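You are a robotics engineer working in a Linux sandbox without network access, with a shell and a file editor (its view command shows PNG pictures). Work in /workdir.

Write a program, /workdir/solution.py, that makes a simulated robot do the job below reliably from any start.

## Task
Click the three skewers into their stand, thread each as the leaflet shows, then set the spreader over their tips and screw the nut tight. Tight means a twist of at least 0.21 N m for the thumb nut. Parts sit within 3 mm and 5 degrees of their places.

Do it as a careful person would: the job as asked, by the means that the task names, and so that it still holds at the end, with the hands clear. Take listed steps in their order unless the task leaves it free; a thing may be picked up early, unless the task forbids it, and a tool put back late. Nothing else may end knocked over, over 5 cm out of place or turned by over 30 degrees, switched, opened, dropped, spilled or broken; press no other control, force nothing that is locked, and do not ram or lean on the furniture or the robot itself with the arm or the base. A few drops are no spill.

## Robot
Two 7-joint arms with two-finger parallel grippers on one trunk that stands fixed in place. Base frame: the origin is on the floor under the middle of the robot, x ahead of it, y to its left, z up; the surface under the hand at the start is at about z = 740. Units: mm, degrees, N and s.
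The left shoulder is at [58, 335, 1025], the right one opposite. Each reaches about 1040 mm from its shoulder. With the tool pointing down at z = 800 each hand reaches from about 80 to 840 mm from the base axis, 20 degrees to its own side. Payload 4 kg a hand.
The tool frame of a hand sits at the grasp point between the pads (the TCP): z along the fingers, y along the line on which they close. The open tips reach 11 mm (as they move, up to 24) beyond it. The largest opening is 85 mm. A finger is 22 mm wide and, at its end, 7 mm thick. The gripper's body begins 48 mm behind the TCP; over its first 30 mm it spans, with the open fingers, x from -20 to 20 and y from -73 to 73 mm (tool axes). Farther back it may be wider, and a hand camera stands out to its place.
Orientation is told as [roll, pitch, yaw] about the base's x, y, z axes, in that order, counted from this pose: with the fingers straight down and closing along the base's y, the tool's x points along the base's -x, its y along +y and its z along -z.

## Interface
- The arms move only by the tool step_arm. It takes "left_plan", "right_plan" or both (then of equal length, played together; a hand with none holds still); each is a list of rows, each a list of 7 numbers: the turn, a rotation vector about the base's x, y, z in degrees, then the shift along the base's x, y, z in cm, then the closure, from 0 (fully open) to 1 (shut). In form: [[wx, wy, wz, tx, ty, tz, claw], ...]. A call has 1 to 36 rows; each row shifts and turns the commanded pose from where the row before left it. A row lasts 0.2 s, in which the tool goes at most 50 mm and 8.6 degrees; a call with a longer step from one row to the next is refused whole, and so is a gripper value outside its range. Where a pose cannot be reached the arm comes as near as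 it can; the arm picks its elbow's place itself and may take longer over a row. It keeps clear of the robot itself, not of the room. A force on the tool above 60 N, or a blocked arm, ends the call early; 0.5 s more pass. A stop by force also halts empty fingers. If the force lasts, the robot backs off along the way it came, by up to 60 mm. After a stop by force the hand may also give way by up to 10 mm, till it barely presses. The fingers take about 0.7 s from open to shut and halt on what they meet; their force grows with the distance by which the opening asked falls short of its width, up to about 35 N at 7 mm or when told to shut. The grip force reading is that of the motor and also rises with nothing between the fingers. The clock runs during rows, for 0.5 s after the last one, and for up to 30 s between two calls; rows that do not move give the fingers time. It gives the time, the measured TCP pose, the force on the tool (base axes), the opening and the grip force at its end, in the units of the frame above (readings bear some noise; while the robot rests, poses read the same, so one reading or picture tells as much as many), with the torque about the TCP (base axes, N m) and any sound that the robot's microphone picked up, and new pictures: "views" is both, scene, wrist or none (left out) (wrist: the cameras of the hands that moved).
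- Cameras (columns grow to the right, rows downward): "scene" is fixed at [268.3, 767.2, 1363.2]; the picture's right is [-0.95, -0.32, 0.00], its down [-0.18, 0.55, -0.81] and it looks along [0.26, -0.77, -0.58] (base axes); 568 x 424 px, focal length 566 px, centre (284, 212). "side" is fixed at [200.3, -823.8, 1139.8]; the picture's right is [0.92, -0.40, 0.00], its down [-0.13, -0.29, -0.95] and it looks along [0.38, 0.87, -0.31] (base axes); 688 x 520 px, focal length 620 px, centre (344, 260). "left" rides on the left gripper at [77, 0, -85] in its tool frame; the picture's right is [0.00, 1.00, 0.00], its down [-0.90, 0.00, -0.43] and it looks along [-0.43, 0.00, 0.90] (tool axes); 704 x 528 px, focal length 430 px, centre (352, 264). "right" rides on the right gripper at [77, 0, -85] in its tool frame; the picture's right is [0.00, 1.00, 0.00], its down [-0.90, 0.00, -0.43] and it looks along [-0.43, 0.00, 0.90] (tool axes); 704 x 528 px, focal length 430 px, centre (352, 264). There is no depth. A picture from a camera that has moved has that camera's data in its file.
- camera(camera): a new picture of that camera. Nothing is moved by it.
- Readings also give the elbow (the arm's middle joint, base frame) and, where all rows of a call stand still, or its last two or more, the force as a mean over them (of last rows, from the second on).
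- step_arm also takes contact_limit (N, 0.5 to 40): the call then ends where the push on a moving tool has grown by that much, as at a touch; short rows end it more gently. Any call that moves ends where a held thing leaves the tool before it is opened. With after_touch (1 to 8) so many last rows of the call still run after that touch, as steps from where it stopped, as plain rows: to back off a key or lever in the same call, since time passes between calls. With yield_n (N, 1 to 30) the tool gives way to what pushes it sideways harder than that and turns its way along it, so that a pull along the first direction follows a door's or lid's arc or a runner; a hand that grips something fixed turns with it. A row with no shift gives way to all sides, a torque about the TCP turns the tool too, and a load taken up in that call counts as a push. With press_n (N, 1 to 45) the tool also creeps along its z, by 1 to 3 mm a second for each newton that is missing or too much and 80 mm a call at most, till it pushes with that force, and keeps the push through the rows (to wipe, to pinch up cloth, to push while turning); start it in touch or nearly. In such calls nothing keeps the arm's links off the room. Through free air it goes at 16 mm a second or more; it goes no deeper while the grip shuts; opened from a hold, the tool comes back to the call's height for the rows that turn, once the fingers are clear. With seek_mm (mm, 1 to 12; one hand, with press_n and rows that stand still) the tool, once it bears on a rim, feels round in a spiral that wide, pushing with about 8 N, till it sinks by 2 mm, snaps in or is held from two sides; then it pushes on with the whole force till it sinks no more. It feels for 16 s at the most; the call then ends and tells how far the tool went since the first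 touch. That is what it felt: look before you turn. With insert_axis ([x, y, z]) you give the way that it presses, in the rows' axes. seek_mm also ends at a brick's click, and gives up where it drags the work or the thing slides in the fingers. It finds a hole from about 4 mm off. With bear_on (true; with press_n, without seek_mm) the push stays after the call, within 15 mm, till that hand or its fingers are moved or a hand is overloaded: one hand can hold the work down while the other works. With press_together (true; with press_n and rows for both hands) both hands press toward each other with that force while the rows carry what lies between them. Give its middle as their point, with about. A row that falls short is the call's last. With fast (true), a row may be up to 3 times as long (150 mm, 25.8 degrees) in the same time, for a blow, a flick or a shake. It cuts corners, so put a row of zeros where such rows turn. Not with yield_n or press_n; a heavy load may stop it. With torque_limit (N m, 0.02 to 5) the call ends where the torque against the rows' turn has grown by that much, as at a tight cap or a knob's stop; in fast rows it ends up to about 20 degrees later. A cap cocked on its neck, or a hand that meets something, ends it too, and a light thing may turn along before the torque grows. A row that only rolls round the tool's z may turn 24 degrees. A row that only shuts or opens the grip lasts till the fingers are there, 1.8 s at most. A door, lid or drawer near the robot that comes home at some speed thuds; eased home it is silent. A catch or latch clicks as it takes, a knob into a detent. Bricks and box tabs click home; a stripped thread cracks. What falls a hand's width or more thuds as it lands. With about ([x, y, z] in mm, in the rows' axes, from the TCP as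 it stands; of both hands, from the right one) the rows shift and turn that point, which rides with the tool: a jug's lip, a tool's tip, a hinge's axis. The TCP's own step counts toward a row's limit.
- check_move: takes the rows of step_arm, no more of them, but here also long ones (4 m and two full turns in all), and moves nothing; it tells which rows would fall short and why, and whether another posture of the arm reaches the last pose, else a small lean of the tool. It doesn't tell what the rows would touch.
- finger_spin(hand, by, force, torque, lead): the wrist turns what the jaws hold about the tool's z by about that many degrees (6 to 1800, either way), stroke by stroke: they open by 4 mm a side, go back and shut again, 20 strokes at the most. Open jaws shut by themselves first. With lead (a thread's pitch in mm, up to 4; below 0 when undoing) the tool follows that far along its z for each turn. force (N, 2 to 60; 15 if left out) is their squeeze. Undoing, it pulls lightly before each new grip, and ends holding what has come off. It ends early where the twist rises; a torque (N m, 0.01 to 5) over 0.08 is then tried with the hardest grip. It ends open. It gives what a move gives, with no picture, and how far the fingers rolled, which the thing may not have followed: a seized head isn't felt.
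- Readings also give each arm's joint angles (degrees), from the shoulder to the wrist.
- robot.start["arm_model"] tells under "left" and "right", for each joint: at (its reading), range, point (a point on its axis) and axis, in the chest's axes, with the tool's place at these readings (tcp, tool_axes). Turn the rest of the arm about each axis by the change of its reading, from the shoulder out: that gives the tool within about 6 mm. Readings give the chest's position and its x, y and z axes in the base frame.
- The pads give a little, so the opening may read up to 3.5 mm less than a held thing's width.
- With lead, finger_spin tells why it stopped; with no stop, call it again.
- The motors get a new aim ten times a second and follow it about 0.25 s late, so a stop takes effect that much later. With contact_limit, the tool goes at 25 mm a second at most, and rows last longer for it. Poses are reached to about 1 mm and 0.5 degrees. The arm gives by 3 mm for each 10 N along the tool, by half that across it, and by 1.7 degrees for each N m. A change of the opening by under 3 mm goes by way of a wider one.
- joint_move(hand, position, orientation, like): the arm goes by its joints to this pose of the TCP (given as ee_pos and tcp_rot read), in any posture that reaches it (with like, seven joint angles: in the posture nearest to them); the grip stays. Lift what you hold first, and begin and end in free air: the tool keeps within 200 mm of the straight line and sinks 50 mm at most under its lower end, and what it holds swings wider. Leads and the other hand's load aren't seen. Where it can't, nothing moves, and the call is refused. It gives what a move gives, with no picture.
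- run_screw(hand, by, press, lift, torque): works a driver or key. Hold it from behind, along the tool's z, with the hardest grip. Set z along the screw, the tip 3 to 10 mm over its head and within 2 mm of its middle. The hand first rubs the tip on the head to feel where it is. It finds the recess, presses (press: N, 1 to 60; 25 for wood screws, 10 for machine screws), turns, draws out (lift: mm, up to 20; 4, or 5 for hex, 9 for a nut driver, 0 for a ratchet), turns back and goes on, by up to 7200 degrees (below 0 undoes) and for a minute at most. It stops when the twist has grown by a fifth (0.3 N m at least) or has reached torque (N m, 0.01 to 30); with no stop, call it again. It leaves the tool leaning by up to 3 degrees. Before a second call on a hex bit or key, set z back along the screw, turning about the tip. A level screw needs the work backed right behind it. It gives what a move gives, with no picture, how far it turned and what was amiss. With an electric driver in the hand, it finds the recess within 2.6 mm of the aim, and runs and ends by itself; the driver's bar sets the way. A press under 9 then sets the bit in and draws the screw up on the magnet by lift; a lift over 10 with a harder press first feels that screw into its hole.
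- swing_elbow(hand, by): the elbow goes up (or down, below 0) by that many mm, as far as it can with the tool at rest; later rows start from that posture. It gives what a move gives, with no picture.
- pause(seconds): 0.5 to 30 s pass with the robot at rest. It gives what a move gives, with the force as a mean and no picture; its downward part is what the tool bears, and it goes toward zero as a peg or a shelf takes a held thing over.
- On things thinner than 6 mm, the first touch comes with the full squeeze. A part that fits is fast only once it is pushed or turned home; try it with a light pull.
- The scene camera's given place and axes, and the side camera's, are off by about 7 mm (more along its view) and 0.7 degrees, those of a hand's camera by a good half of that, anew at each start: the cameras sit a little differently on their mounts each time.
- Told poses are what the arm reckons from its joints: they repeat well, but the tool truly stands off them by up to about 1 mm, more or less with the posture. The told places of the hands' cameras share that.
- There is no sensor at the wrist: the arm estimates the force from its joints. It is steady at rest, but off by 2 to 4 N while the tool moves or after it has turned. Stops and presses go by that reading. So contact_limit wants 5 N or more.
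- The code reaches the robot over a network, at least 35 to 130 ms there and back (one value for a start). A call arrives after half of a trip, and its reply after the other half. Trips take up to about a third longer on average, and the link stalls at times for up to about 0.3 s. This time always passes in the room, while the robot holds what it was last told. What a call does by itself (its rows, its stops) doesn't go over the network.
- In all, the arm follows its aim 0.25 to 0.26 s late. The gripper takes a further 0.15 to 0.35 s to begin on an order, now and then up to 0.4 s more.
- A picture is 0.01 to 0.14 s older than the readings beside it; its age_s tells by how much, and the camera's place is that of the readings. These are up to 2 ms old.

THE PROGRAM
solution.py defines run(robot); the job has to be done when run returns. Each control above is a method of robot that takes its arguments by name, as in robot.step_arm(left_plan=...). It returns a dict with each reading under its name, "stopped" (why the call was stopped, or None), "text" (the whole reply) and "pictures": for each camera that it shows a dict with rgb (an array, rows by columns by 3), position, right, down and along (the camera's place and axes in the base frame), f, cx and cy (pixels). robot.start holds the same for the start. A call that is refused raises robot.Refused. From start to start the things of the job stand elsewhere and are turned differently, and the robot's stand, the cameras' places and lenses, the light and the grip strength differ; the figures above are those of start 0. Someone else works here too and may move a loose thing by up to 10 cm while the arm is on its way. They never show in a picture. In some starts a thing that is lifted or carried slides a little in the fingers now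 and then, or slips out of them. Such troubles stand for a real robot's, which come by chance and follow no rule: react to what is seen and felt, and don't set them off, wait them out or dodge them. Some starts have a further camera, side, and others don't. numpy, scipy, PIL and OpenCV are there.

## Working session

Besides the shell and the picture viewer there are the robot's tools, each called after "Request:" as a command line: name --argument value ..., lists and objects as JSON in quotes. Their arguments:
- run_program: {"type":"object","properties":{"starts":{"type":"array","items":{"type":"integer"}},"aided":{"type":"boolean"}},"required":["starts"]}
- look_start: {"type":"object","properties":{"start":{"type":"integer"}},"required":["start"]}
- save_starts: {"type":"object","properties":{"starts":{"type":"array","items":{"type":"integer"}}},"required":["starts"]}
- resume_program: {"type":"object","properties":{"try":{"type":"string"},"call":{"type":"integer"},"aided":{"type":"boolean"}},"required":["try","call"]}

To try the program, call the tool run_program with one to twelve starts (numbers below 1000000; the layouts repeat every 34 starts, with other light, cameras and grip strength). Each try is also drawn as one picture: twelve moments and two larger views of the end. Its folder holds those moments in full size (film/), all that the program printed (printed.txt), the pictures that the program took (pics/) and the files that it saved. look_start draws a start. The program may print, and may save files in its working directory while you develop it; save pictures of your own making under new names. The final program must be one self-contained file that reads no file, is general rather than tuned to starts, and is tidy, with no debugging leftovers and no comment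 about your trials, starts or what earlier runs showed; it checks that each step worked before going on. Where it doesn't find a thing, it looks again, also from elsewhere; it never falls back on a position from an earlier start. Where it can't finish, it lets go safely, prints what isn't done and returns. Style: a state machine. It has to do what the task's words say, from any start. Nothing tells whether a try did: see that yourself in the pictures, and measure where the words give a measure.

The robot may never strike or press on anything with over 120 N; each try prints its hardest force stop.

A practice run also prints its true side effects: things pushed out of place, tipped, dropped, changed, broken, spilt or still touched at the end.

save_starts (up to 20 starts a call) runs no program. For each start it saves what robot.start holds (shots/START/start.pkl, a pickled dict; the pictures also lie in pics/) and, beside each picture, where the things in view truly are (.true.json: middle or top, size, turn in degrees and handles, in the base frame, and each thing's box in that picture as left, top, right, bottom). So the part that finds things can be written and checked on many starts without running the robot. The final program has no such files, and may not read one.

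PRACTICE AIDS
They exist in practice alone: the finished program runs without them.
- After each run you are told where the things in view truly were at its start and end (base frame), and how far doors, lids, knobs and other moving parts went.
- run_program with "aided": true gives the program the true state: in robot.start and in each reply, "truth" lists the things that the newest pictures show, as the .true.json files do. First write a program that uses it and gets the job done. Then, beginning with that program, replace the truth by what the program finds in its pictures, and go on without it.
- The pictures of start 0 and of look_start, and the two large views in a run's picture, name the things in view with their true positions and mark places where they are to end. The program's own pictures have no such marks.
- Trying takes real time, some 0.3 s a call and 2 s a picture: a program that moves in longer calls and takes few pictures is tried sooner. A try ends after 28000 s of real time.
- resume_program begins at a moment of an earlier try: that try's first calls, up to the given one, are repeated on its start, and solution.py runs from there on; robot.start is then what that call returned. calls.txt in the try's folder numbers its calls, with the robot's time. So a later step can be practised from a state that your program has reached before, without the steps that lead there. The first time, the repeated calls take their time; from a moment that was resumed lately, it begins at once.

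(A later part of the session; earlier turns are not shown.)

```bash
cd /workdir/dev; python t80.py 018; ls ../runs | tail -12; for d in ../runs/018*; do echo $d; grep -E "tipping|^  stand" $d/log.txt | cut -c1-70 | awk '!s[$0]++' | head -20; done
```

```text
--- 374
S(pepr38a71z13m.86) TIP#159 TRUE:pepr64a58z13l0 a TRUE:pepr64a59z13l0 t#173:r64a59z13l0c3 CARRY#177 
 S(pepr26a-36z13m.79) TIP#197 TRUE:pepr64a-58z13l0 a TRUE:pepr64a-59z13l0 t#211:r63a-58z13l0c5 CARRY#215 

--- 375
S(shrr21a-4z19m.77) TIP#158 TRUE:pep a t#172:r60a-59z14l0c12 CARRY#176 
 S() S() S()
--- 376
S() S(onir30a94z21m.89) TIP#179 TRUE:pep a a t#199:r65a69z14l0c3 CARRY#203 
 S(onir67a176z14m.98) a t#227:r65a175z14l0c6 CARRY#231 

--- 377
S(tomr25a-94z19m.80) TIP#157 TRUE:pep a a t#174:r67a-55z20l0c1 CARRY#178 
 S(tomr25a54z23m.80) TIP#198 a t#212:r68a61z20l0c4 CARRY#216 

--- 379
S() S(shrr35a-37z22m.78) TIP#193 TRUE:pep a t#208:r60a-60z18l17c11 SET_DOWN#212 S()
--- 380
S(onir29a-112z25m.82) TIP#158 TRUE:pep a a t#177:r62a-54z14l0c9 CARRY#181 
 S(onir66a-77z26m.90) a t#204:r59a-74z23l88c23 SHOVE#206 a a t#215:r68a-71z25l69c28 SHOVE#217 a t#224:r69a-60z20l18c7 CARRY#228 

--- 381
S(tomr58a-76z22m.90) TRUE:pep a t#165:r58a-75z22l87c18 SET_DOWN#169 S(tomr20a39z22m.76) TIP#202 a
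--- 382
S(pepr19a-67z26m.74) TIP#157 TRUE:pepr67a-45z13l180 a TRUE:pepr65a-46z13l180 a TRUE:pepr65a-47z13l180 t#173:r65a-46z13l0c4 CARRY#177 
 S(pepr33a-87z13m.87) TRUE:pepr34a-77z13l180 a !is not where#201 S(pepr33a-81z12m.87) TRUE:pepr31a-78z13l180 a TRUE:pepr35a-80z13l180 t#221:r33a-81z13l0c26 SHOVE#223 TRUE:pepr57a-61z13l180 a TRUE:pepr54a-60z13l180 t#230:r54a-59z13l0c7 CARRY#234 

--- 386
S() S(shrr19a57z14m.66) TIP#186 TRUE:pep a t#200:r62a67z14l0c11 CARRY#204 
 S(shrr52a-34z14m.89) a t#228:r53a-35z14l0c18 !did not get #232 S(shrr52a-35z14m.85) a a t#254:r66a-30z18l7c16 !did not get #258 S(shrr69a-23z14m.88) a t#279:r65a-27z14l0c22 SHOVE#281 a a
--- 4
S() S(pepr21a126z13m.66) TIP#188 TRUE:pepr62a-179z13l0 a TRUE:pepr62a-178z13l0 t#203:r62a-179z13l0c9 !did not get #207 S(pepr49a-163z13m.90) TRUE:pepr61a-161z13l0 a TRUE:pepr62a-160z13l0 a t#234:r63a-161z15l8c9 !did not get #238 S(pepr57a-173z13m.94) TRUE:pepr52a-175z13l0 a TRUE:pepr53a-174z13l0 t#258:r55a-173z13l0c10 CARRY#262 
 S(pepr25a-140z12m.72) TIP#283 TRUE:pepr61a177z13l180 a TRUE:pepr61a179z13l180 t#297:r62a179z13l0c11 !left the fin#301 S(pepr58a-179z12m.91)
017_start7
017_start8
018_start374
018_start375
018_start376
018_start377
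018_start379
018_start380
018_start381
018_start382
018_start386
018_start4
../runs/018_start374
  stand [579.   50.1 740. ] yaw 0.2 lean 0.0 onion[509 -69 752]0.97 sp
  stand [579.2  49.1 740. ] yaw 0.3 lean 0.0 spreader[704 214 753]0.97
  tipping left cost 16.4 spin 30 thing [592.1  87.2 753. ] yaw 64.3 le
  stand [578.8  49.7 740. ] yaw 0.3 lean 0.0 spreader[703 214 753]0.97
  tipping right cost 23.5 spin 0 thing [601.4  36.8 753. ] yaw 44.0 le
../runs/018_start375
  stand [630.   50.5 740. ] yaw 0.1 lean 0.0 spreader[754 215 753]0.98
  stand [629.7  49.3 740. ] yaw 0.1 lean 0.0 spreader[754 214 753]0.98
  tipping right cost 16.7 spin 0 thing [651.4  49.2 759.8] yaw -128.8 
  stand [627.6  49.  740. ] yaw 0.1 lean 0.0 tomato[ 718 -207  751]0.9
  stand [626.3  45.  740. ] yaw 0.1 lean 0.0 nut[716 -87 753]0.94 toma
  stand [626.6  48.1 740. ] yaw 0.1 lean 0.0 spreader[755 216 753]0.98
../runs/018_start376
  stand [589.5 102.6 740. ] yaw 1.9 lean 0.0 tomato[718 -30 757]0.98 t
  stand [589.8 102.1 740. ] yaw 1.9 lean 0.0 tomato[519 -37 757]0.98 s
  stand [589.8 102.4 740. ] yaw 1.9 lean 0.0 tomato[522 -36 757]0.98 s
  tipping left cost 16.4 spin 30 thing [587.9 132.1 761. ] yaw 47.1 le
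  stand [590.3 102.7 740. ] yaw 19.6 lean 0.0 onion[ 486 -163  746]0.9
../runs/018_start377
  stand [630.4 100.  740. ] yaw -0.0 lean 0.0 onion[ 552 -101  752]0.9
  stand [630.6  99.8 740. ] yaw 0.1 lean 0.0 onion[ 552 -100  752]0.98
  tipping left cost 17.5 spin -75 thing [629.2  75.2 759.9] yaw -0.2 l
  stand [630.4  99.5 740. ] yaw -26.6 lean 0.0 onion[ 678 -188  746]0.
  tipping left cost 24.7 spin 45 thing [653.4 111.2 763.3] yaw 18.1 le
../runs/018_start379
  stand [638.8  49.9 740. ] yaw -4.8 lean 0.0 spreader[754 214 753]0.9
  stand [639.1  48.8 740. ] yaw -4.6 lean 0.0 spreader[754 214 753]0.9
  stand [639.2  49.3 740. ] yaw -4.6 lean 0.0 onion[ 517 -214  746]0.9
  tipping left cost 16.9 spin -45 thing [666.4  27.8 762.5] yaw 169.3 
  stand [638.3  46.  740. ] yaw -7.8 lean 0.0 shrimp[ 793 -254  746]0.
../runs/018_start380
  stand [629.   50.7 740. ] yaw 0.0 lean 0.0 spreader[741 209 753]0.98
  stand [629.4  49.9 740. ] yaw -0.1 lean 0.0 spreader[741 208 753]0.9
  tipping left cost 17.8 spin -90 thing [619.3  23.1 766. ] yaw 82.1 l
  stand [630.  51. 740.] yaw -0.1 lean 0.0 tomato[ 728 -213  751]0.98 
../runs/018_start381
  stand [579.2  50.2 740. ] yaw 0.1 lean 0.0 onion[ 577 -211  746]0.97
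  stand [578.8  49.5 740. ] yaw 0.2 lean 0.0 onion[ 577 -211  746]0.97
  stand [579.2  49.9 740. ] yaw 0.2 lean 0.0 spreader[704 214 753]0.97
  tipping left cost 15.0 spin 0 thing [596.6  63.3 762.6] yaw 9.2 lean
../runs/018_start382
  stand [570.9  51.6 740. ] yaw -2.9 lean 0.0 spreader[690 230 753]0.9
  stand [571.3  51.5 740. ] yaw -3.0 lean 0.0 onion[ 650 -265  746]0.9
  tipping right cost 15.9 spin 0 thing [578.7  33.3 766.1] yaw 51.0 le
  stand [569.3  49.7 740. ] yaw -3.0 lean 0.0 onion[ 694 -102  752]0.9
  stand [570.3  47.  740. ] yaw -3.0 lean 0.0 pepper[574  16 752]0.87 
../runs/018_start386
  stand [583.2  -1.2 740. ] yaw -0.5 lean 0.0 spreader[704 165 753]0.9
  stand [583.6  -1.5 740. ] yaw -0.7 lean 0.0 spreader[705 165 753]0.9
  stand [583.7  -1.6 740. ] yaw -0.7 lean 0.0 onion[435 -11 746]0.97 s
  tipping left cost 19.7 spin 0 thing [594.2  14.7 754.5] yaw 9.6 lean
  stand [582.3  -0.7 740. ] yaw -0.7 lean 0.0 onion[ 412 -180  746]0.9
  stand [584.4  -1.8 740. ] yaw -0.7 lean 0.0 onion[434 -13 746]0.97 n
  stand [589.2   2.7 740. ] yaw -0.7 lean 0.0 spreader[705 165 753]0.9
../runs/018_start4
  stand [628.7 100.  740. ] yaw -0.2 lean 0.0 spreader[753 265 753]0.9
  stand [629.1 100.2 740. ] yaw -0.2 lean 0.0 spreader[754 265 753]0.9
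  stand [628.8  99.9 740. ] yaw -0.2 lean 0.0 spreader[754 264 753]0.9
  tipping left cost 19.1 spin 0 thing [617.9 117.3 753. ] yaw 49.4 lea
  stand [641.3 105.1 740. ] yaw -3.2 lean 0.0 spreader[754 264 753]0.9
  stand [641.1 103.2 740. ] yaw -3.2 lean 0.0 onion[454 -26 746]0.96 s
  stand [641.7 105.4 740. ] yaw -3.2 lean 0.0 spreader[754 265 753]0.9
  tipping left cost 25.1 spin -30 thing [622.8  90.9 753. ] yaw 55.0 l
  stand [642.  105.8 740. ] yaw -3.2 lean 0.0 spreader[754 264 753]0.9
```

```bash
cd /workdir/dev; cat devtail.py; cat rr.py
```

```text
# ======== development logging
import pickle, time, traceback
np.set_printoptions(precision=1, suppress=True, linewidth=200)
def _dev():
    global run, fit, best_fit
    LOG = open('log.txt', 'w'); REC = []; SNAP = {}
    def log(*a): print(*a, file=LOG, flush=True)
    def fr(f): return f'{f.p} yaw {f.yaw:.1f} lean {f.lean:.1f}' + f' to {azimuth(f.axis):.0f}' * int(f.lean > 5) if f else None
    class Proxy:
        def __init__(s, r): s.r = r; s.start = r.start; s.Refused = r.Refused; s.keep('start', {}, r.start)
        def keep(s, name, k, rep):
            c = dict(rep); c['pictures'] = {n: {a: b for a, b in p.items() if a != 'rgb'} for n, p in (rep.get('pictures') or {}).items()}
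            REC.append((name, k, c))
        def __getattr__(s, name):
            def call(**k):
                try: rep = getattr(s.r, name)(**k)
                except s.r.Refused as e: log('   REFUSED', e); raise
                s.keep(name, k, rep)
                h = k.get('hand') or ('left' if 'left_plan' in k else 'right'); rows = k.get(h + '_plan', [])
                ex = {a: str(b)[:60] for a, b in rep.items() if b and not a.startswith(('left_', 'right_', 'chest', 'stopped in')) and 'joints allow' not in a and a not in ('time', 'text', 'pictures', 'truth')}
                if h + '_ee_pos' in rep:
                    log(f'   #{len(REC)-1} {rep["time"]} {h[0]} n{len(rows)}', *[f'{a}={b}' for a, b in k.items() if 'plan' not in a and a != 'hand'], rep[h + '_ee_pos'], 'F', rep[h + '_contact_force'], 'op', rep[h + '_opening'], 'j', np.int32(rep[h + '_joint angles']), ex or '')
                return rep
            return call
    depth = [0]; last = []
    def spy(f):
        def g(*a, **k):
            depth[0] += 1
            try: r = f(*a, **k)
            finally: depth[0] -= 1
            if not depth[0]: last.append(r); del last[:-6]
            return r
        return g
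    fit, best_fit = spy(fit), spy(best_fit)
    def tell(owner, name, before):
        f = owner[name] if isinstance(owner, dict) else getattr(owner, name)
        def g(*a, **k):
            last.clear(); b = before(*a); r = f(*a, **k)
            log(f'  {name}: from {b} ->', fr(r) if isinstance(r, Frame) else r, '| fits', *[f'({fr(x.pose)} s{x.support:.2f})' for x in last]); return r
        owner.__setitem__(name, g) if isinstance(owner, dict) else setattr(owner, name, g)
    G = globals()
    def truth(p):
        T = next((r['truth'] for _, _, r in REC[::-1] if r.get('truth')), [])
        return ' TRUE ' + ' '.join(f"{t['name'][:14]}{t['centre']}y{t.get('yaw')}t{t.get('tilt')}" for t in T if np.linalg.norm(np.array(t['centre']) - p) < 22) if T else ''
    tell(G, 'measure', lambda v, t, ter: f'{t.kind.name} {fr(t.pose)} s{t.merit:.2f}' + truth(t.pose.p))
    tell(G, 'measure_held', lambda v, t: f'{t.kind.name} {fr(t.pose)}' + truth(t.pose.p))
    tell(G, 'measure_skewer', lambda v, s, p, *a: fr(p) + truth(p.p))
    tell(G, 'measure_fallen', lambda v, t, ter: f'{fr(t)}')
    tell(G, 'end_match', lambda v, p: p(64.5 * UP))
    tell(G, 'find_seated', lambda v, s, st: fr(s.stand @ st.seat) + truth(s.stand(st.seat.p)))
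    tell(Scene, 'track_stand', lambda s, v: fr(s.stand) + truth(s.stand.p + UP * 77))
    def state(name):
        f = getattr(Job, name)
        def g(self):
            sc = self.scene; n = len(sc.done) if sc else 0
            log(f'== {name} [{n} {STEPS[n].kind.name if n < len(STEPS) else ""}] cpu {time.process_time():.0f}')
            if name in ('approach', 'take'):
                p = self.grasp; log(f'  grasp {p.side} cost {p.cost:.2f} {fr(p.tool)} open {p.opening} thing {fr(p.thing.pose)} hold z {p.hold and round(p.hold.p[2], 1)} {"MAKESHIFT w%s" % p.width if p.makeshift else ""} {"" if p.shove is None else p.shove}')
            if name == 'tip':
                p = self.grasp; log(f'  tipping {p.side} cost {p.cost:.1f} spin {wrap(p.tipping[-15].yaw - p.tipping[0].yaw):.0f} thing {fr(p.thing.pose)} {p.shove}')
            if name in ('align', 'thread', 'click_in', 'set_spreader', 'start_nut'): log(f'  placing cost {self.placing.cost:.2f} {fr(self.placing.tool)}')
            if sc:
                T = lambda x: x and (x.R, x.p)
                SNAP[len(REC) - 1, name] = dict(n=n if n < 3 or len(STEPS) > 20 and n < 6 else [s.kind for s in STEPS[7:]].index(STEPS[6].kind) + 6 if len(STEPS) > 20 else n + 20 - len(STEPS), short=len(STEPS) < 20, stand=T(sc.stand), side=self.arm.side, load=self.arm.load and self.arm.load.name, hold=T(self.arm.hold),
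                    loose=[(t.kind.name, T(t.pose), t.merit) for t in sc.loose], block=sc.block and T(sc.block.pose), holes=list(sc.full_holes),
                    cams={s: (T(a.camera.mount), a.camera.gain) for s, a in self.arms.items()})
            if REC[-1][2].get('time', 0) > CAP and name not in ('give_up', 'set_down', 'finish'): print('DEV CAP'); return self.give_up
            try: r = f(self)
            except Setback as e: log('!! SETBACK', e); raise
            if name in ('survey', 'search') and self.scene:
                log('  stand', fr(self.scene.stand), *[f'{t.kind.name}{np.int32(t.pose.p)}{t.merit:.2f}' for t in self.scene.things()], 'LEADS', *map(fr, self.leads))
            return r
        g.__name__ = name; setattr(Job, name, g)
    carry0, done0 = Job.carry, Job.step_done
    def carry(self):
        arm = self.arm; rng = np.random.default_rng(int(1000 * abs(arm.camera.mount.p.sum())) + len(REC)); name = arm.load.name
        name = len(self.scene.done); left = DROP.get(name, 0)
        if left > 0:
            DROP[name] = left - 1
            if rng.random() < left:
                goal = arm.aloft(Frame(arm.aim.R, self.seat.p))
                steps = arm.steps_to([arm.raised(arm.aim), goal], 38)[:29] + [np.zeros(6)] * 7; k = rng.integers(0, len(steps) - 7); log('  INJECTED DROP', k, len(steps) - 7)
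                rows = [[*map(float, s), .3 if k <= i < k + 3 else 1.] for i, s in enumerate(steps)]
                arm.note(self.robot.step_arm(**{arm.side + '_plan': rows})); arm.aim = arm.tool; arm.rest(5)
        n = len(self.scene.done)
        if rng.random() < SPECIAL.get(n, 0):
            SPECIAL[n] -= 1
            if FORCE and not BLACK: BLACK.extend(self.wanted())
            if arm.load in LAYERS or rng.random() < .3:
                q = self.scene.stand.p + toward(rng.uniform(0, 360)) * rng.uniform(*RANGE); log('  INJECTED DROP in dish', q)
                arm.travel(arm.aloft(Frame(attitude(-25 * SIDES[arm.side], 10), q)))
            else:
                log('  INJECTED DROP tumbling'); arm.travel(Frame(attitude(-70 * SIDES[arm.side], 112), [440, -40 * SIDES[arm.side], 960]))
            arm.note(self.robot.step_arm(**{arm.side + '_plan': [[0.] * 6 + [.3]] * 4 + [[0.] * 6 + [1.]] * 7})); arm.rest(3)
        return carry0(self)
    def step_done(self, pose):
        r = done0(self, pose); BLACK.clear()
        return self.finish if len(self.scene.done) >= STOP else r
    Job.carry, Job.step_done = carry, step_done
    BLACK, wanted0 = [], Job.wanted
    Job.wanted = lambda self, near=None: [t for t in wanted0(self, near) if not any(map(t.overlaps, BLACK))]
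    names = list(vars(Job)); [state(n) for n in names[names.index('survey'):] if not n.startswith('_')]
    inner = run
    def run(robot):
        key = int(sum(t['centre'][0] for t in robot.start.get('truth', []) if 'sausage' in t['name'])); log('key', key)
        G['KEY'] = key; exec(MODES.get(key, MODES.get(0, '')), G)
        try: inner(Proxy(robot))
        except Exception: log(traceback.format_exc()); print(traceback.format_exc()[-600:])
        finally: pickle.dump((REC, SNAP), open('rec.pkl', 'wb'))
_dev()
from tv import *
import glob,os,collections,sys
K={k.name:k for k in LAYERS+(NUT,SPREADER,BLOCK,SKEWER)}
class Run:
    def __init__(s,name):
        s.dir=glob.glob(f'/workdir/runs/*_start{name}')[-1] if isinstance(name,int) else name
        s.name=s.dir.split('start')[-1];s.REC,s.SNAP=pickle.load(open(s.dir+'/rec.pkl','rb'))
        s.files=dict(zip(s.looks(),sorted([f for f in glob.glob(s.dir+'/pics/*.png') if '/000_' not in f],key=lambda f:int(f.split('/')[-1].split('_')[0]))))
        s.cams={h:Camera(Frame(*m),g) for h,(m,g) in next(iter(s.SNAP.values()))['cams'].items()} if s.SNAP else None
    def hand(s,i): k=s.REC[i][1];return k.get('hand') or ('left' if 'left_plan' in k else 'right')
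    def view(s,i):
        r=s.REC[i][2];h=s.hand(i);p=dict(r['pictures'][h]);p['rgb']=cv2.imread(s.files[i])[:,:,::-1].copy()
        v=View(p,s.cams[h],toolof(r,h),r[h+'_opening']);v.i=i;v.truth=r.get('truth');v.tag=f'{s.name}#{i}';return v
    def looks(s,i=0,j=None): return [k for k in range(i+1,j or len(s.REC)) if s.REC[k][2]['pictures']]
    def at(s,state,kind=None):
        return [(i,sn) for (i,n),sn in s.SNAP.items() if n==state and (kind is None or sn['n']<20 and STEPS[sn['n']].kind is kind)]
    def snap(s,i): return [sn for (k,n),sn in s.SNAP.items() if k<i][-1]
    def terrain(s):
        return Terrain([s.view(i) for i in s.looks()[:6]],Frame(*next(iter(s.SNAP.values()))['stand']).p)
    def scene(s,sn,terrain=None):
        sc=Scene(terrain,Frame(*sn['stand']));sc.done=[x for x in STEPS[:sn['n']] if not(sn.get('short') and x.kind in LAYERS)];sc.done=sc.done[:1]*(sn['n']-len(sc.done))+sc.done;sc.loose=[Thing(K[k],Frame(*p),u) for k,p,u in sn['loose']]
        sc.block=sn['block'] and Thing(BLOCK,Frame(*sn['block']));sc.full_holes={h if np.ndim(h)==0 else int(h[0]/42+1) for h in sn['holes']};return sc
def runs(pat='0*'):
    for d in sorted(glob.glob(f'/workdir/runs/{pat}_start*/rec.pkl')): yield Run(d[:-8])
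def label(im,t): cv2.putText(im,t,(3,13),0,.45,(0,0,0),3);cv2.putText(im,t,(3,13),0,.45,(255,255,0),1);return im
from types import SimpleNamespace as NS
def jobof(sc,side='left'):
    job=Job.__new__(Job);job.scene=sc;job.tried=[];job.arm=NS(side=side,tool=looking_at(np.array([500,0,740.]),440));return job
```

```bash
cd /workdir/runs; for s in 376 377 380; do echo "--- $s"; awk '/^== tip/{c++} c==1{print; n++} n>16{exit}' 018_start$s/log.txt | cut -c1-200; done
```

```text
--- 376
== tip [6 onion] cpu 80
  tipping left cost 16.4 spin 30 thing [587.9 132.1 761. ] yaw 47.1 lean 47.3 to -42 [32.5 27.7  0. ]
   #180 418.1 l n10 [590.6, 103.7, 962.3] F [-2.5, 0.0, -1.4] op 33.2 j [ 16  41 -14  63   9  76  20] 
   #181 420.0 l n3 views=wrist [589.9, 102.7, 962.4] F [-2.5, 0.0, -1.2] op 33.2 j [ 16  41 -13  63   9  76  20] 
  track_stand: from [589.8 102.4 740. ] yaw 1.9 lean 0.0 TRUE skewer stand[591.0, 102.0, 817.0]y-88.0t0 -> True | fits ([590.3 103.6 739.8] yaw 1.9 lean 0.0 s0.66) ([590.3 103.5 739.8] yaw 1.0 lean 0.
   #182 421.7 l n1 [590.8, 103.7, 934.2] F [-1.5, -0.3, 0.7] op 33.2 j [ 16  42 -14  66   9  72  20] 
   #183 425.3 l n15 contact_limit=8 [590.1, 104.1, 861.4] F [0.8, -0.7, 0.4] op 33.2 j [ 16  46 -13  72  10  62  19] 
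   #184 426.6 l n1 [590.0, 104.1, 861.4] F [1.0, -0.7, -0.1] op 12.7 j [ 16  46 -13  72  10  62  19] 
   #185 432.2 l n25 [626.7, 200.6, 890.6] F [1.7, -3.3, 3.3] op 13.1 j [-15  59 -23  57 -18  80  25] 
   #186 437.1 l n22 [590.9, 104.7, 870.0] F [-4.0, 4.3, 8.5] op 12.7 j [ 16  45 -13  72  10  62  19] 
   #187 438.7 l n5 [591.0, 104.7, 870.0] F [-3.9, 4.2, 8.6] op 12.7 j [ 16  45 -13  72  10  62  19] 
   #188 439.6 l n2 [591.9, 103.1, 866.1] F [-1.3, 3.5, 13.2] op 12.7 j [ 16  46 -12  72  10  62  19] 
   #189 441.2 l n1 [592.0, 103.0, 866.2] F [0.3, -1.6, -0.1] op 32.9 j [ 16  46 -12  72  10  62  19] 
   #190 442.4 l n3 [589.0, 102.5, 954.1] F [0.8, 1.0, 0.0] op 32.9 j [ 16  41 -13  64   9  75  20] 
   #191 443.9 l n5 [589.3, 102.8, 953.3] F [-0.3, -0.4, -0.5] op 32.9 j [ 16  41 -13  64   9  75  20] 
   #192 444.7 l n1 [590.4, 103.4, 962.7] F [1.4, -0.7, -0.8] op 32.9 j [ 16  41 -13  63   9  77  20] 
   #193 445.8 l n3 views=wrist [590.4, 103.3, 962.5] F [0.9, -0.1, 0.0] op 32.9 j [ 16  41 -13  63   9  77  20] 
--- 377
== tip [6 tomato] cpu 70
  tipping left cost 17.5 spin -75 thing [629.2  75.2 759.9] yaw -0.2 lean 0.2 [ 34.  -31.6   0. ]
   #158 386.6 l n10 [631.1, 99.6, 962.0] F [-0.9, 0.7, 2.2] op 32.9 j [ 24  46   6  51  -4  82 -66] 
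   #159 387.8 l n3 views=wrist [630.7, 100.0, 961.5] F [-0.7, 0.2, 1.5] op 32.9 j [ 24  46   6  51  -4  82 -66] 
  track_stand: from [630.6  99.8 740. ] yaw 0.1 lean 0.0 TRUE skewer stand[631.0, 100.0, 817.0]y-90.0t0 -> True | fits ([631.   99.7 739.9] yaw 0.1 lean 0.0 s0.66) ([631.   99.5 740. ] yaw -0.5 lean 0
   #160 390.0 l n1 [631.7, 99.5, 935.6] F [0.4, 0.5, 1.4] op 32.9 j [ 24  46   6  55  -5  77 -66] 
   #161 393.6 l n15 contact_limit=8 [631.2, 99.8, 862.5] F [-0.7, 0.0, 2.1] op 32.9 j [ 24  50   6  62  -5  67 -65] 
   #162 394.9 l n1 [631.0, 99.9, 862.6] F [-1.9, 0.3, 2.4] op 12.7 j [ 24  50   6  62  -5  67 -65] 
   #163 401.7 l n31 [584.3, 9.4, 888.1] F [1.1, 2.6, -0.4] op 12.7 j [ 52  60   8  50  31  85 -26] 
   #164 407.9 l n28 [631.1, 99.3, 869.4] F [-6.3, 3.9, 6.6] op 12.7 j [ 25  50   7  61  -6  68 -65] 
   #165 410.0 l n1 [631.3, 99.2, 869.7] F [0.1, 0.7, 0.7] op 32.9 j [ 25  50   7  61  -6  68 -65] 
   #166 411.2 l n3 [631.5, 100.2, 963.1] F [0.1, 0.1, 1.7] op 32.9 j [ 24  46   7  52  -5  82 -65] 
   #167 412.4 l n3 views=wrist [631.4, 100.2, 962.4] F [-0.5, 0.4, 1.8] op 32.9 j [ 24  46   7  51  -5  82 -65] 
  track_stand: from [631.   99.6 740. ] yaw 0.1 lean 0.0 TRUE skewer stand[631.0, 100.0, 817.0]y-116.0t0 -> True | fits ([630.6  99.2 740. ] yaw 0.1 lean 0.0 s0.38) ([630.6  99.2 740. ] yaw -1.4 lean 
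== choose [6 tomato] cpu 72
== approach [6 tomato] cpu 73
  grasp right cost 2.11 [661.2  36.2 776.7] yaw -105.0 lean 40.0 to 75 open 55 thing [663.2  43.6 759.9] yaw -0.2 lean 0.0 hold z 16.7  
--- 380
== tip [6 onion] cpu 63
  tipping left cost 17.8 spin -90 thing [619.3  23.1 766. ] yaw 82.1 lean 84.6 to 87 [ 42.6 -29.5   0. ]
   #159 385.9 l n11 [629.6, 51.1, 963.4] F [0.9, 0.1, 0.5] op 33.2 j [ 28  49   7  44  -5  86 -78] 
   #160 387.8 l n3 views=wrist [628.1, 50.5, 961.8] F [-0.3, 1.1, 0.1] op 33.2 j [ 29  49   7  45  -5  85 -78] 
  track_stand: from [629.4  49.9 740. ] yaw -0.1 lean 0.0 TRUE skewer stand[631.0, 50.0, 817.0]y-90.0t0 -> True | fits ([629.9  49.5 739.9] yaw -0.0 lean 0.0 s0.76) ([629.9  49.5 739.9] yaw 0.2 lean 0
   #161 389.7 l n1 [630.5, 49.4, 933.6] F [0.1, 1.9, 0.2] op 33.2 j [ 29  50   7  49  -6  80 -78] 
   #162 393.3 l n15 contact_limit=8 [630.6, 49.7, 862.0] F [-0.7, 0.5, 1.6] op 33.2 j [ 29  53   7  56  -6  70 -77] 
   #163 394.5 l n1 [630.5, 49.8, 862.0] F [-0.8, 1.1, 1.7] op 12.7 j [ 29  53   7  56  -6  70 -77] 
   #164 401.7 l n33 [572.8, -34.7, 886.3] F [2.8, 4.7, -3.6] op 12.7 j [ 56  61   8  49  32  84 -24] 
   #165 408.3 l n30 [630.5, 50.4, 862.9] F [-1.9, 1.6, -10.3] op 12.7 j [ 29  53   8  55  -7  71 -77] 
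   #166 410.5 l n1 [630.6, 50.3, 863.4] F [0.7, 1.9, 1.3] op 33.6 j [ 29  53   8  55  -7  71 -77] 
   #167 411.7 l n3 [630.2, 49.7, 962.6] F [-0.1, -0.8, -0.5] op 33.6 j [ 29  49   9  45  -7  85 -78] 
   #168 412.9 l n3 views=wrist [630.0, 49.7, 961.8] F [-1.0, -0.2, -0.7] op 33.6 j [ 29  49   9  45  -7  85 -78] 
  track_stand: from [630.   49.6 740. ] yaw -0.1 lean 0.0 TRUE skewer stand[631.0, 51.0, 817.0]y-92.0t0 -> True | fits ([629.8  50.  739.8] yaw -0.1 lean 0.0 s0.63) ([629.9  49.8 739.9] yaw -1.1 lean 
== choose [6 onion] cpu 65
== approach [6 onion] cpu 66
  grasp right cost 6.27 [664.3 -10.3 785. ] yaw -57.7 lean 30.0 to 122 open 59 thing [661.9  -6.4 766. ] yaw 47.3 lean 0.0 hold z 19.0  
```

```bash
cd /workdir; cat src/p1.py src/p2.py
```

```text
"""Assembles the skewer stand: three skewers, five layers of food, the spreader and the thumb nut.

Everything is found with the two hand cameras by fitting the parts' outlines to the pictures.
Units are mm, degrees and N, in the robot's base frame.
"""
import collections
import contextlib
import copy
import functools
import itertools
from dataclasses import dataclass, field

import cv2
import numpy as np
from scipy import ndimage
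from scipy.spatial.transform import Rotation

TABLE = 740.0
UP = np.array([0.0, 0.0, 1.0])
SIDES = {"left": 1, "right": -1}


# ---------------------------------------------------------------- geometry

def unit(v):
    return v / (np.linalg.norm(v, axis=-1, keepdims=True) + 1e-12)


def wrap(angle, period=360.0):
    return (angle + period / 2) % period - period / 2


def azimuth(v):
    return np.degrees(np.arctan2(v[1], v[0]))


def toward(angle):
    """Level unit vectors at the given azimuths."""
    a = np.radians(angle)
    return np.stack([np.cos(a), np.sin(a), 0 * a], -1)


def turn(rotvec):
    return Rotation.from_rotvec(rotvec, degrees=True).as_matrix()


def rotvec_of(matrix):
    return Rotation.from_matrix(matrix).as_rotvec(degrees=True)


def angle_between(a, b):
    return np.degrees(np.arctan2(np.linalg.norm(np.cross(a, b)), np.dot(a, b)))


def swing(a, b):
    """The shortest rotation that takes direction a to direction b."""
    return turn(unit(np.cross(a, b + 1e-7)) * angle_between(a, b))


def apart(a, b):
    """Level distance between two points."""
    return float(np.hypot(a[0] - b[0], a[1] - b[1]))


def at_height(point, z):
    return np.array([point[0], point[1], z], float)


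def attitude(heading, tilt):
    """Tool axes with the fingers down, leaning by tilt toward heading, the camera on that side."""
    return turn(UP * heading) @ turn([0, -tilt, 0]) @ np.diag([1.0, -1.0, -1.0])


class Frame:
    """A rigid pose: axes R (as columns) and origin p. Called on local points, it places them."""

    def __init__(self, R, p):
        self.R, self.p = np.array(R, float), np.array(p, float)

    def __call__(self, points):
        return np.asarray(points) @ self.R.T + self.p

    def __matmul__(self, other):
        return Frame(self.R @ other.R, self(other.p))

    def __add__(self, shift):
        return Frame(self.R, self.p + shift)

    def inverse(self):
        return Frame(self.R.T, -self.R.T @ self.p)

    @property
    def axis(self):
        return self.R[:, 2]

    @property
    def yaw(self):
        return wrap(azimuth(self.R[:, 1]) - 90)

    @property
    def lean(self):
        """Angle between the z axis and the plumb line, whichever end is up."""
        return 90 - abs(90 - angle_between(self.axis, UP))


def upright(point, yaw=0.0):
    return Frame(turn(UP * yaw), point)


def levelled(pose):
    """The pose's axes with z set plumb, whichever end is up."""
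    return swing(pose.axis, UP * np.copysign(1, pose.axis[2])) @ pose.R


def turn_between(a, b):
    return float(np.linalg.norm(rotvec_of(a.R @ b.R.T)))


def axes_about(z, y):
    """Axes with z along the one direction and y as near as can be to the other."""
    x = unit(np.cross(y, z))
    return np.column_stack([x, np.cross(z, x), z])


# ---------------------------------------------------------------- the hand's shape

def fingertip(opening):
    """How far the finger ends lie beyond the TCP; they swing forward as they close."""
    return np.sqrt(57.5 ** 2 - (opening / 2 - 5.6) ** 2) - 33.0


def finger_boxes(opening):
    """Both fingers and their links as boxes (x range, y range, z range) in the tool frame."""
    y, z = opening / 2, fingertip(opening)
    one = [(11, y, y + 7.5, z - 37.5, z - 3), (8, y, y + 7.5, z - 3, z), (8, y + 7, y + 14, z - 40, z - 8),
           (20, y + 1, y + 16, -62, z - 38), (14, y + 14, y + 33, -62, z - 43)]
    return [((-x, x), (s * y0, s * y1), (z0, z1)) for x, y0, y1, z0, z1 in one for s in (1, -1)]


# ---------------------------------------------------------------- pictures

WOOD = np.exp([0.18, 0.0, -0.26])    # the colour to which each camera's table wood is balanced
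WOOD_HUE = (WOOD[0] - 1) / (1 - WOOD[2])
LIGHT, RED, YELLOW = range(3)


@dataclass
class Camera:
    mount: Frame
    gain: np.ndarray = field(default_factory=lambda: np.ones(3))


class View:
    """A hand camera's picture as three layers: light, red (zero on wood and greys) and yellow."""

    def __init__(self, picture, camera, tool, opening):
        self.rgb = np.asarray(picture["rgb"])
        self.f, self.centre = picture["f"], np.array([picture["cx"], picture["cy"]]) - 0.5
        self.camera, self.tool, self.opening = camera, tool, opening
        self.develop()

    def develop(self):
        self.frame = self.tool @ self.camera.mount
        self.eye = self.frame.p
        r, g, b = (self.rgb * self.camera.gain).astype(np.float32).transpose(2, 0, 1)
        red = r - g - WOOD_HUE * (g - b)
        red = np.where(self.rgb[..., 0] > 247, np.maximum(red, 0), red)
        red[self.rgb[..., 1] > 247] = 0
        self.layers = cv2.GaussianBlur(np.dstack([(r + g + b) / 3, red, g - b]).astype(np.float32), (0, 0), 0.7)
        self.free = np.pad(np.ones_like(self.rgb[3:-3, 3:-3, 0], np.uint8), 3)
        self.hide(*(self.tool(list(itertools.product(*box))) for box in finger_boxes(self.opening)))

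    def hide(self, *bodies):
        """Leaves out of account what these convex bodies cover."""
        for vertices in bodies:
            hull = cv2.convexHull(np.int32(self.project(vertices).clip(-5000, 5000)))
            cv2.polylines(cv2.fillConvexPoly(self.free, hull, 0), [hull], True, 0, 6)
        return self

    def depth(self, points):
        return (np.asarray(points) - self.eye) @ self.frame.axis

    def project(self, points):
        local = (np.asarray(points) - self.eye) @ self.frame.R
        return self.centre + self.f * local[..., :2] / np.maximum(local[..., 2:], 1.0)

    def sample(self, pixels, image=None):
        pixels = np.float32(np.clip(pixels, -9, 9999))
        return cv2.remap(self.layers if image is None else image, pixels[..., 0], pixels[..., 1],
                         cv2.INTER_LINEAR, borderMode=cv2.BORDER_REPLICATE)

    def shows(self, points):
        """Which points fall inside the picture and are not hidden."""
        u, v = np.moveaxis(np.rint(self.project(points)).astype(int), -1, 0)
        return self.free[v.clip(0, self.free.shape[0] - 1), u.clip(0, self.free.shape[1] - 1)] > 0

    def colours(self, points):
        """Light, and red and yellow as shares of it, at a grid of points."""
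        values = self.sample(self.project(points))
        values[..., 1:] /= values[..., :1] + 20
        return values


# ---------------------------------------------------------------- fitting outlines to pictures

# How the layers change on crossing an edge inward, scaled so that a clear edge scores 1 or more.
CUES = {"dark": (-36, 0, 0), "bright": (36, 0, 0), "red": (0, 75, 0), "green": (0, -45, 0),
        "yellow": (-15, 0, 70), "any": (28, 30, 40)}


@dataclass
class Fit:
    pose: Frame
    support: float = 0.0    # the share of the visible outline that lies on an edge
    exposure: float = 0.0    # the share of the outline that is visible

    @property
    def merit(self):
        """The support, with hidden stretches counting neither for nor against."""
        return 0.4 + (self.support - 0.4) * self.exposure


def edge_score(change, cue):
    change = change * np.float32(CUES[cue])
    return np.linalg.norm(change, axis=2) if cue == "any" else change.sum(2)


def trace(view, points, tangents, cue, reach):
    """Looks across an outline, reach mm to both sides, for the picture's edge.

    Seen from the camera, an outline runs anticlockwise round its inside. Gives the outward
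    normals, the edge's offsets along them, its strengths and the size of a pixel.
    """
    normals = unit(np.cross(points - view.eye, tangents))
    pixels = view.project(points)
    along = unit(view.project(points + 0.1 * tangents) - pixels)
    across = np.stack([-along[:, 1], along[:, 0]], 1)
    size = 0.1 / np.maximum(((view.project(points + 0.1 * normals) - pixels) * across).sum(1), 1e-3)
    width = np.maximum(reach / size, 1.5)[:, None]
    half = int(2 * min(width.max(), 60)) + 3
    steps = np.arange(-half, half + 1) / 2
    profile = view.sample(pixels[:, None] + steps[:, None] * across[:, None])
    profile /= profile[..., :1].mean(1, keepdims=True) + 30
    score, steps = edge_score(profile[:, :-2] - profile[:, 2:], cue), steps[1:-1]
    peak = (score[:, 1:-1] >= score[:, :-2]) & (score[:, 1:-1] > score[:, 2:]) & (abs(steps[1:-1]) <= width)
    rated = peak * np.sqrt(score[:, 1:-1].clip(0)) * np.exp(-(steps[1:-1] / width) ** 2)
    rows, best = np.arange(len(points)), rated.argmax(1)
    before, top, after = score[rows, best], score[rows, best + 1], score[rows, best + 2]
    offset = steps[best + 1] + 0.25 * (after - before) / np.maximum(2 * top - before - after, 1e-6)
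    found = rated[rows, best] > 0
    return normals, np.where(found, offset * size, 0), np.where(found, top, 0), size


def fit(views, outline, start, freedom, reaches=(5, 4, 2.5, 1.5, 1, 0.6), axes=np.eye(3)):
    """The pose near start at which the outline lies best on the edges of all views.

    outline(eye) lists (points, tangents, cue) in the part's frame. freedom is the expected
    error of start: three shifts and three turns, along the given axes.
    """
    scaled = np.kron(np.eye(2), axes) / freedom
    pose, stiffness = start, scaled @ scaled.T
    for reach in reaches:
        found, count = [], 0
        for index, view in enumerate(views):
            for points, tangents, cue in outline(pose.inverse()(view.eye)):
                points, tangents = pose(points), tangents @ pose.R.T
                seen, count = view.shows(points), count + len(points)
                if seen.any():
                    normals, *edge = trace(view, points[seen], tangents[seen], cue, reach)
                    levers = np.radians(np.cross(points[seen] - pose.p, normals))
                    found.append(np.column_stack([normals, levers, *edge, np.full(len(normals), index)]))
        if not found:
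            return Fit(pose)
        table = np.vstack(found)
        slopes, (offset, strength, size, source) = table[:, :6], table[:, 6:].T
        gone, step = np.r_[pose.p - start.p, rotvec_of(pose.R @ start.R.T)], np.zeros(6)
        for tolerance in (1.0, 0.5, 0.3, 0.3):
            miss = (offset - slopes @ step) / np.maximum(tolerance * reach, 0.6 * size)
            weight = strength.clip(0, 1) ** 2 / (1 + miss ** 2) ** 2 / (size ** 2 + 0.05)
            normal = slopes.T @ (slopes * weight[:, None]) + stiffness
            step = np.linalg.solve(normal, slopes.T @ (weight * offset) - stiffness @ gone)
        pose = Frame(turn(step[3:]) @ pose.R, pose.p + step[:3])
    on_edge = (2 * strength - 1).clip(0, 1) * np.exp(-((offset - slopes @ step) / (0.5 + size)) ** 2)
    supports = [on_edge[source == i].sum() / max((source == i).sum(), 12) for i in range(len(views))]
    return Fit(pose, np.mean(supports), len(table) / count)


def best_fit(views, outline, starts, freedom, reach=5.0, axes=np.eye(3)):
    """Tries several starts roughly and refines the most promising ones."""
    rough = [fit(views, outline, s, freedom, (reach, 0.6 * reach, 1.5), axes) for s in starts]
    rough.sort(key=lambda f: -f.merit)
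    fine = [fit(views, outline, f.pose, freedom, (2, 1.2, 0.7), axes) for f in rough[:2]]
    return max(fine, key=lambda f: f.merit)


def likeliest(view, outline, poses, reach, count):
    """Those of many poses whose outlines, shifted level by up to reach mm, meet the most edges."""
    span, fits = np.arange(-reach, reach + 1, 1.8), []
    shifts = np.array(list(itertools.product(span, span, [0])))
    for pose in poses:
        offsets, scores = (view.project(pose.p + shifts) - view.project(pose.p))[:, None], []
        for points, tangents, cue in outline(pose.inverse()(view.eye)):
            points = pose(points[::2])
            outward = 1.4 * unit(np.cross(points - view.eye, tangents[::2] @ pose.R.T))
            inner, outer = (view.sample(view.project(points + way * outward) + offsets) for way in (-1, 1))
            score = edge_score((inner - outer) / (inner + outer + 60)[..., :1] / 3, cue).clip(0, 1)
            scores.append(np.where(view.sample(view.project(points) + offsets, view.free), score, 0.4))
        support = np.hstack(scores).mean(1)
        fits.append(Fit(pose + shifts[support.argmax()], support.max()))
    return [f.pose for f in sorted(fits, key=lambda f: -f.support)[:count]]


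def line(a, b, count):
    points = np.linspace(a, b, count)
    return points, np.tile(unit(points[-1] - points[0]), (count, 1))


def loop(points):
    return points, unit(np.roll(points, -1, 0) - np.roll(points, 1, 0))


def circle(centre, radius, count=24):
    return loop(np.asarray(centre) + radius * toward(np.arange(count) * 360 / count))


def join(curves, cue):
    return np.vstack([c[0] for c in curves]), np.vstack([c[1] for c in curves]), cue


def silhouette(vertices, eye, count=64):
    """The outline of a convex body as seen from eye."""
    axes = swing(UP, unit(eye - vertices.mean(0)))
    local = (vertices - eye) @ axes
    flat = 1000 * local[:, :2] / -local[:, 2:]
    order = cv2.convexHull(np.float32(flat), returnPoints=False)[:, 0]
    order = np.append(order, order[0])
    way = np.r_[0, np.cumsum(np.linalg.norm(np.diff(flat[order], axis=0), axis=1))]
    stations = np.arange(count) * way[-1] / count
    return loop(np.column_stack([np.interp(stations, way, c) for c in vertices[order].T]))


# ---------------------------------------------------------------- calibration

def pad_outline(opening):
    """The edges of the two finger pads that a hand's own camera sees, in the tool frame."""
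    y, z = opening / 2, fingertip(opening)
    dark = [((-11, y, z - 35), (-11, y, z - 7)), ((-5, y, z), (5, y, z)),
            ((9.5, y + 1.5, z - 1.7), (9.5, y + 5.5, z - 1.7))]
    bright = [((11, y + 1.4, z - 36), (11, y + 1.4, z - 6)), ((11, y + 6.5, z - 16), (11, y + 6.5, z - 36)),
              ((11, y + 6, z - 37.5), (11, y + 2, z - 37.5))]
    mirror = np.array([1, -1, 1])
    edges = [join([line(*ends, 14) for a, b in lines for ends in ((b, a), (mirror * a, mirror * b))], cue)
             for lines, cue in ((dark, "dark"), (bright, "bright"))]
    return lambda eye: edges


def calibrate(camera, views):
    """Balances a camera's colours on the table and finds its true mount from the open fingers."""
    pixels = np.vstack([cv2.blur(v.rgb, (3, 3))[::4, ::4].reshape(-1, 3) for v in views]).astype(float)
    pixels = pixels[(pixels[:, 1] > 80) & (pixels.max(1) < 245) & (pixels[:, 0] > 1.12 * pixels[:, 2])]
    camera.gain = WOOD / np.median(pixels / pixels[:, 1:2], 0)
    from_tool = [copy.copy(v) for v in views]
    for view in from_tool:
        view.tool = upright(np.zeros(3))
        view.develop()
        view.free[3:-3, 3:-3] = 1
    outline = pad_outline(views[0].opening)
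    starts = [upright(camera.mount.R @ shift) for shift in itertools.product((-7, 0, 7), repeat=3)]
    rough = max((fit(from_tool, outline, s, [9, 9, 9, 0.05, 0.05, 0.05], (7, 5, 3, 2, 1, 0.5)) for s in starts),
                key=lambda f: f.support)
    best = fit(from_tool, outline, rough.pose, [9, 9, 9, 2, 2, 2], (0.8, 0.5, 0.3, 0.3))
    if best.support < 0.7:
        return False
    camera.mount = best.pose.inverse() @ camera.mount
    for view in views:
        view.develop()
    return True
```

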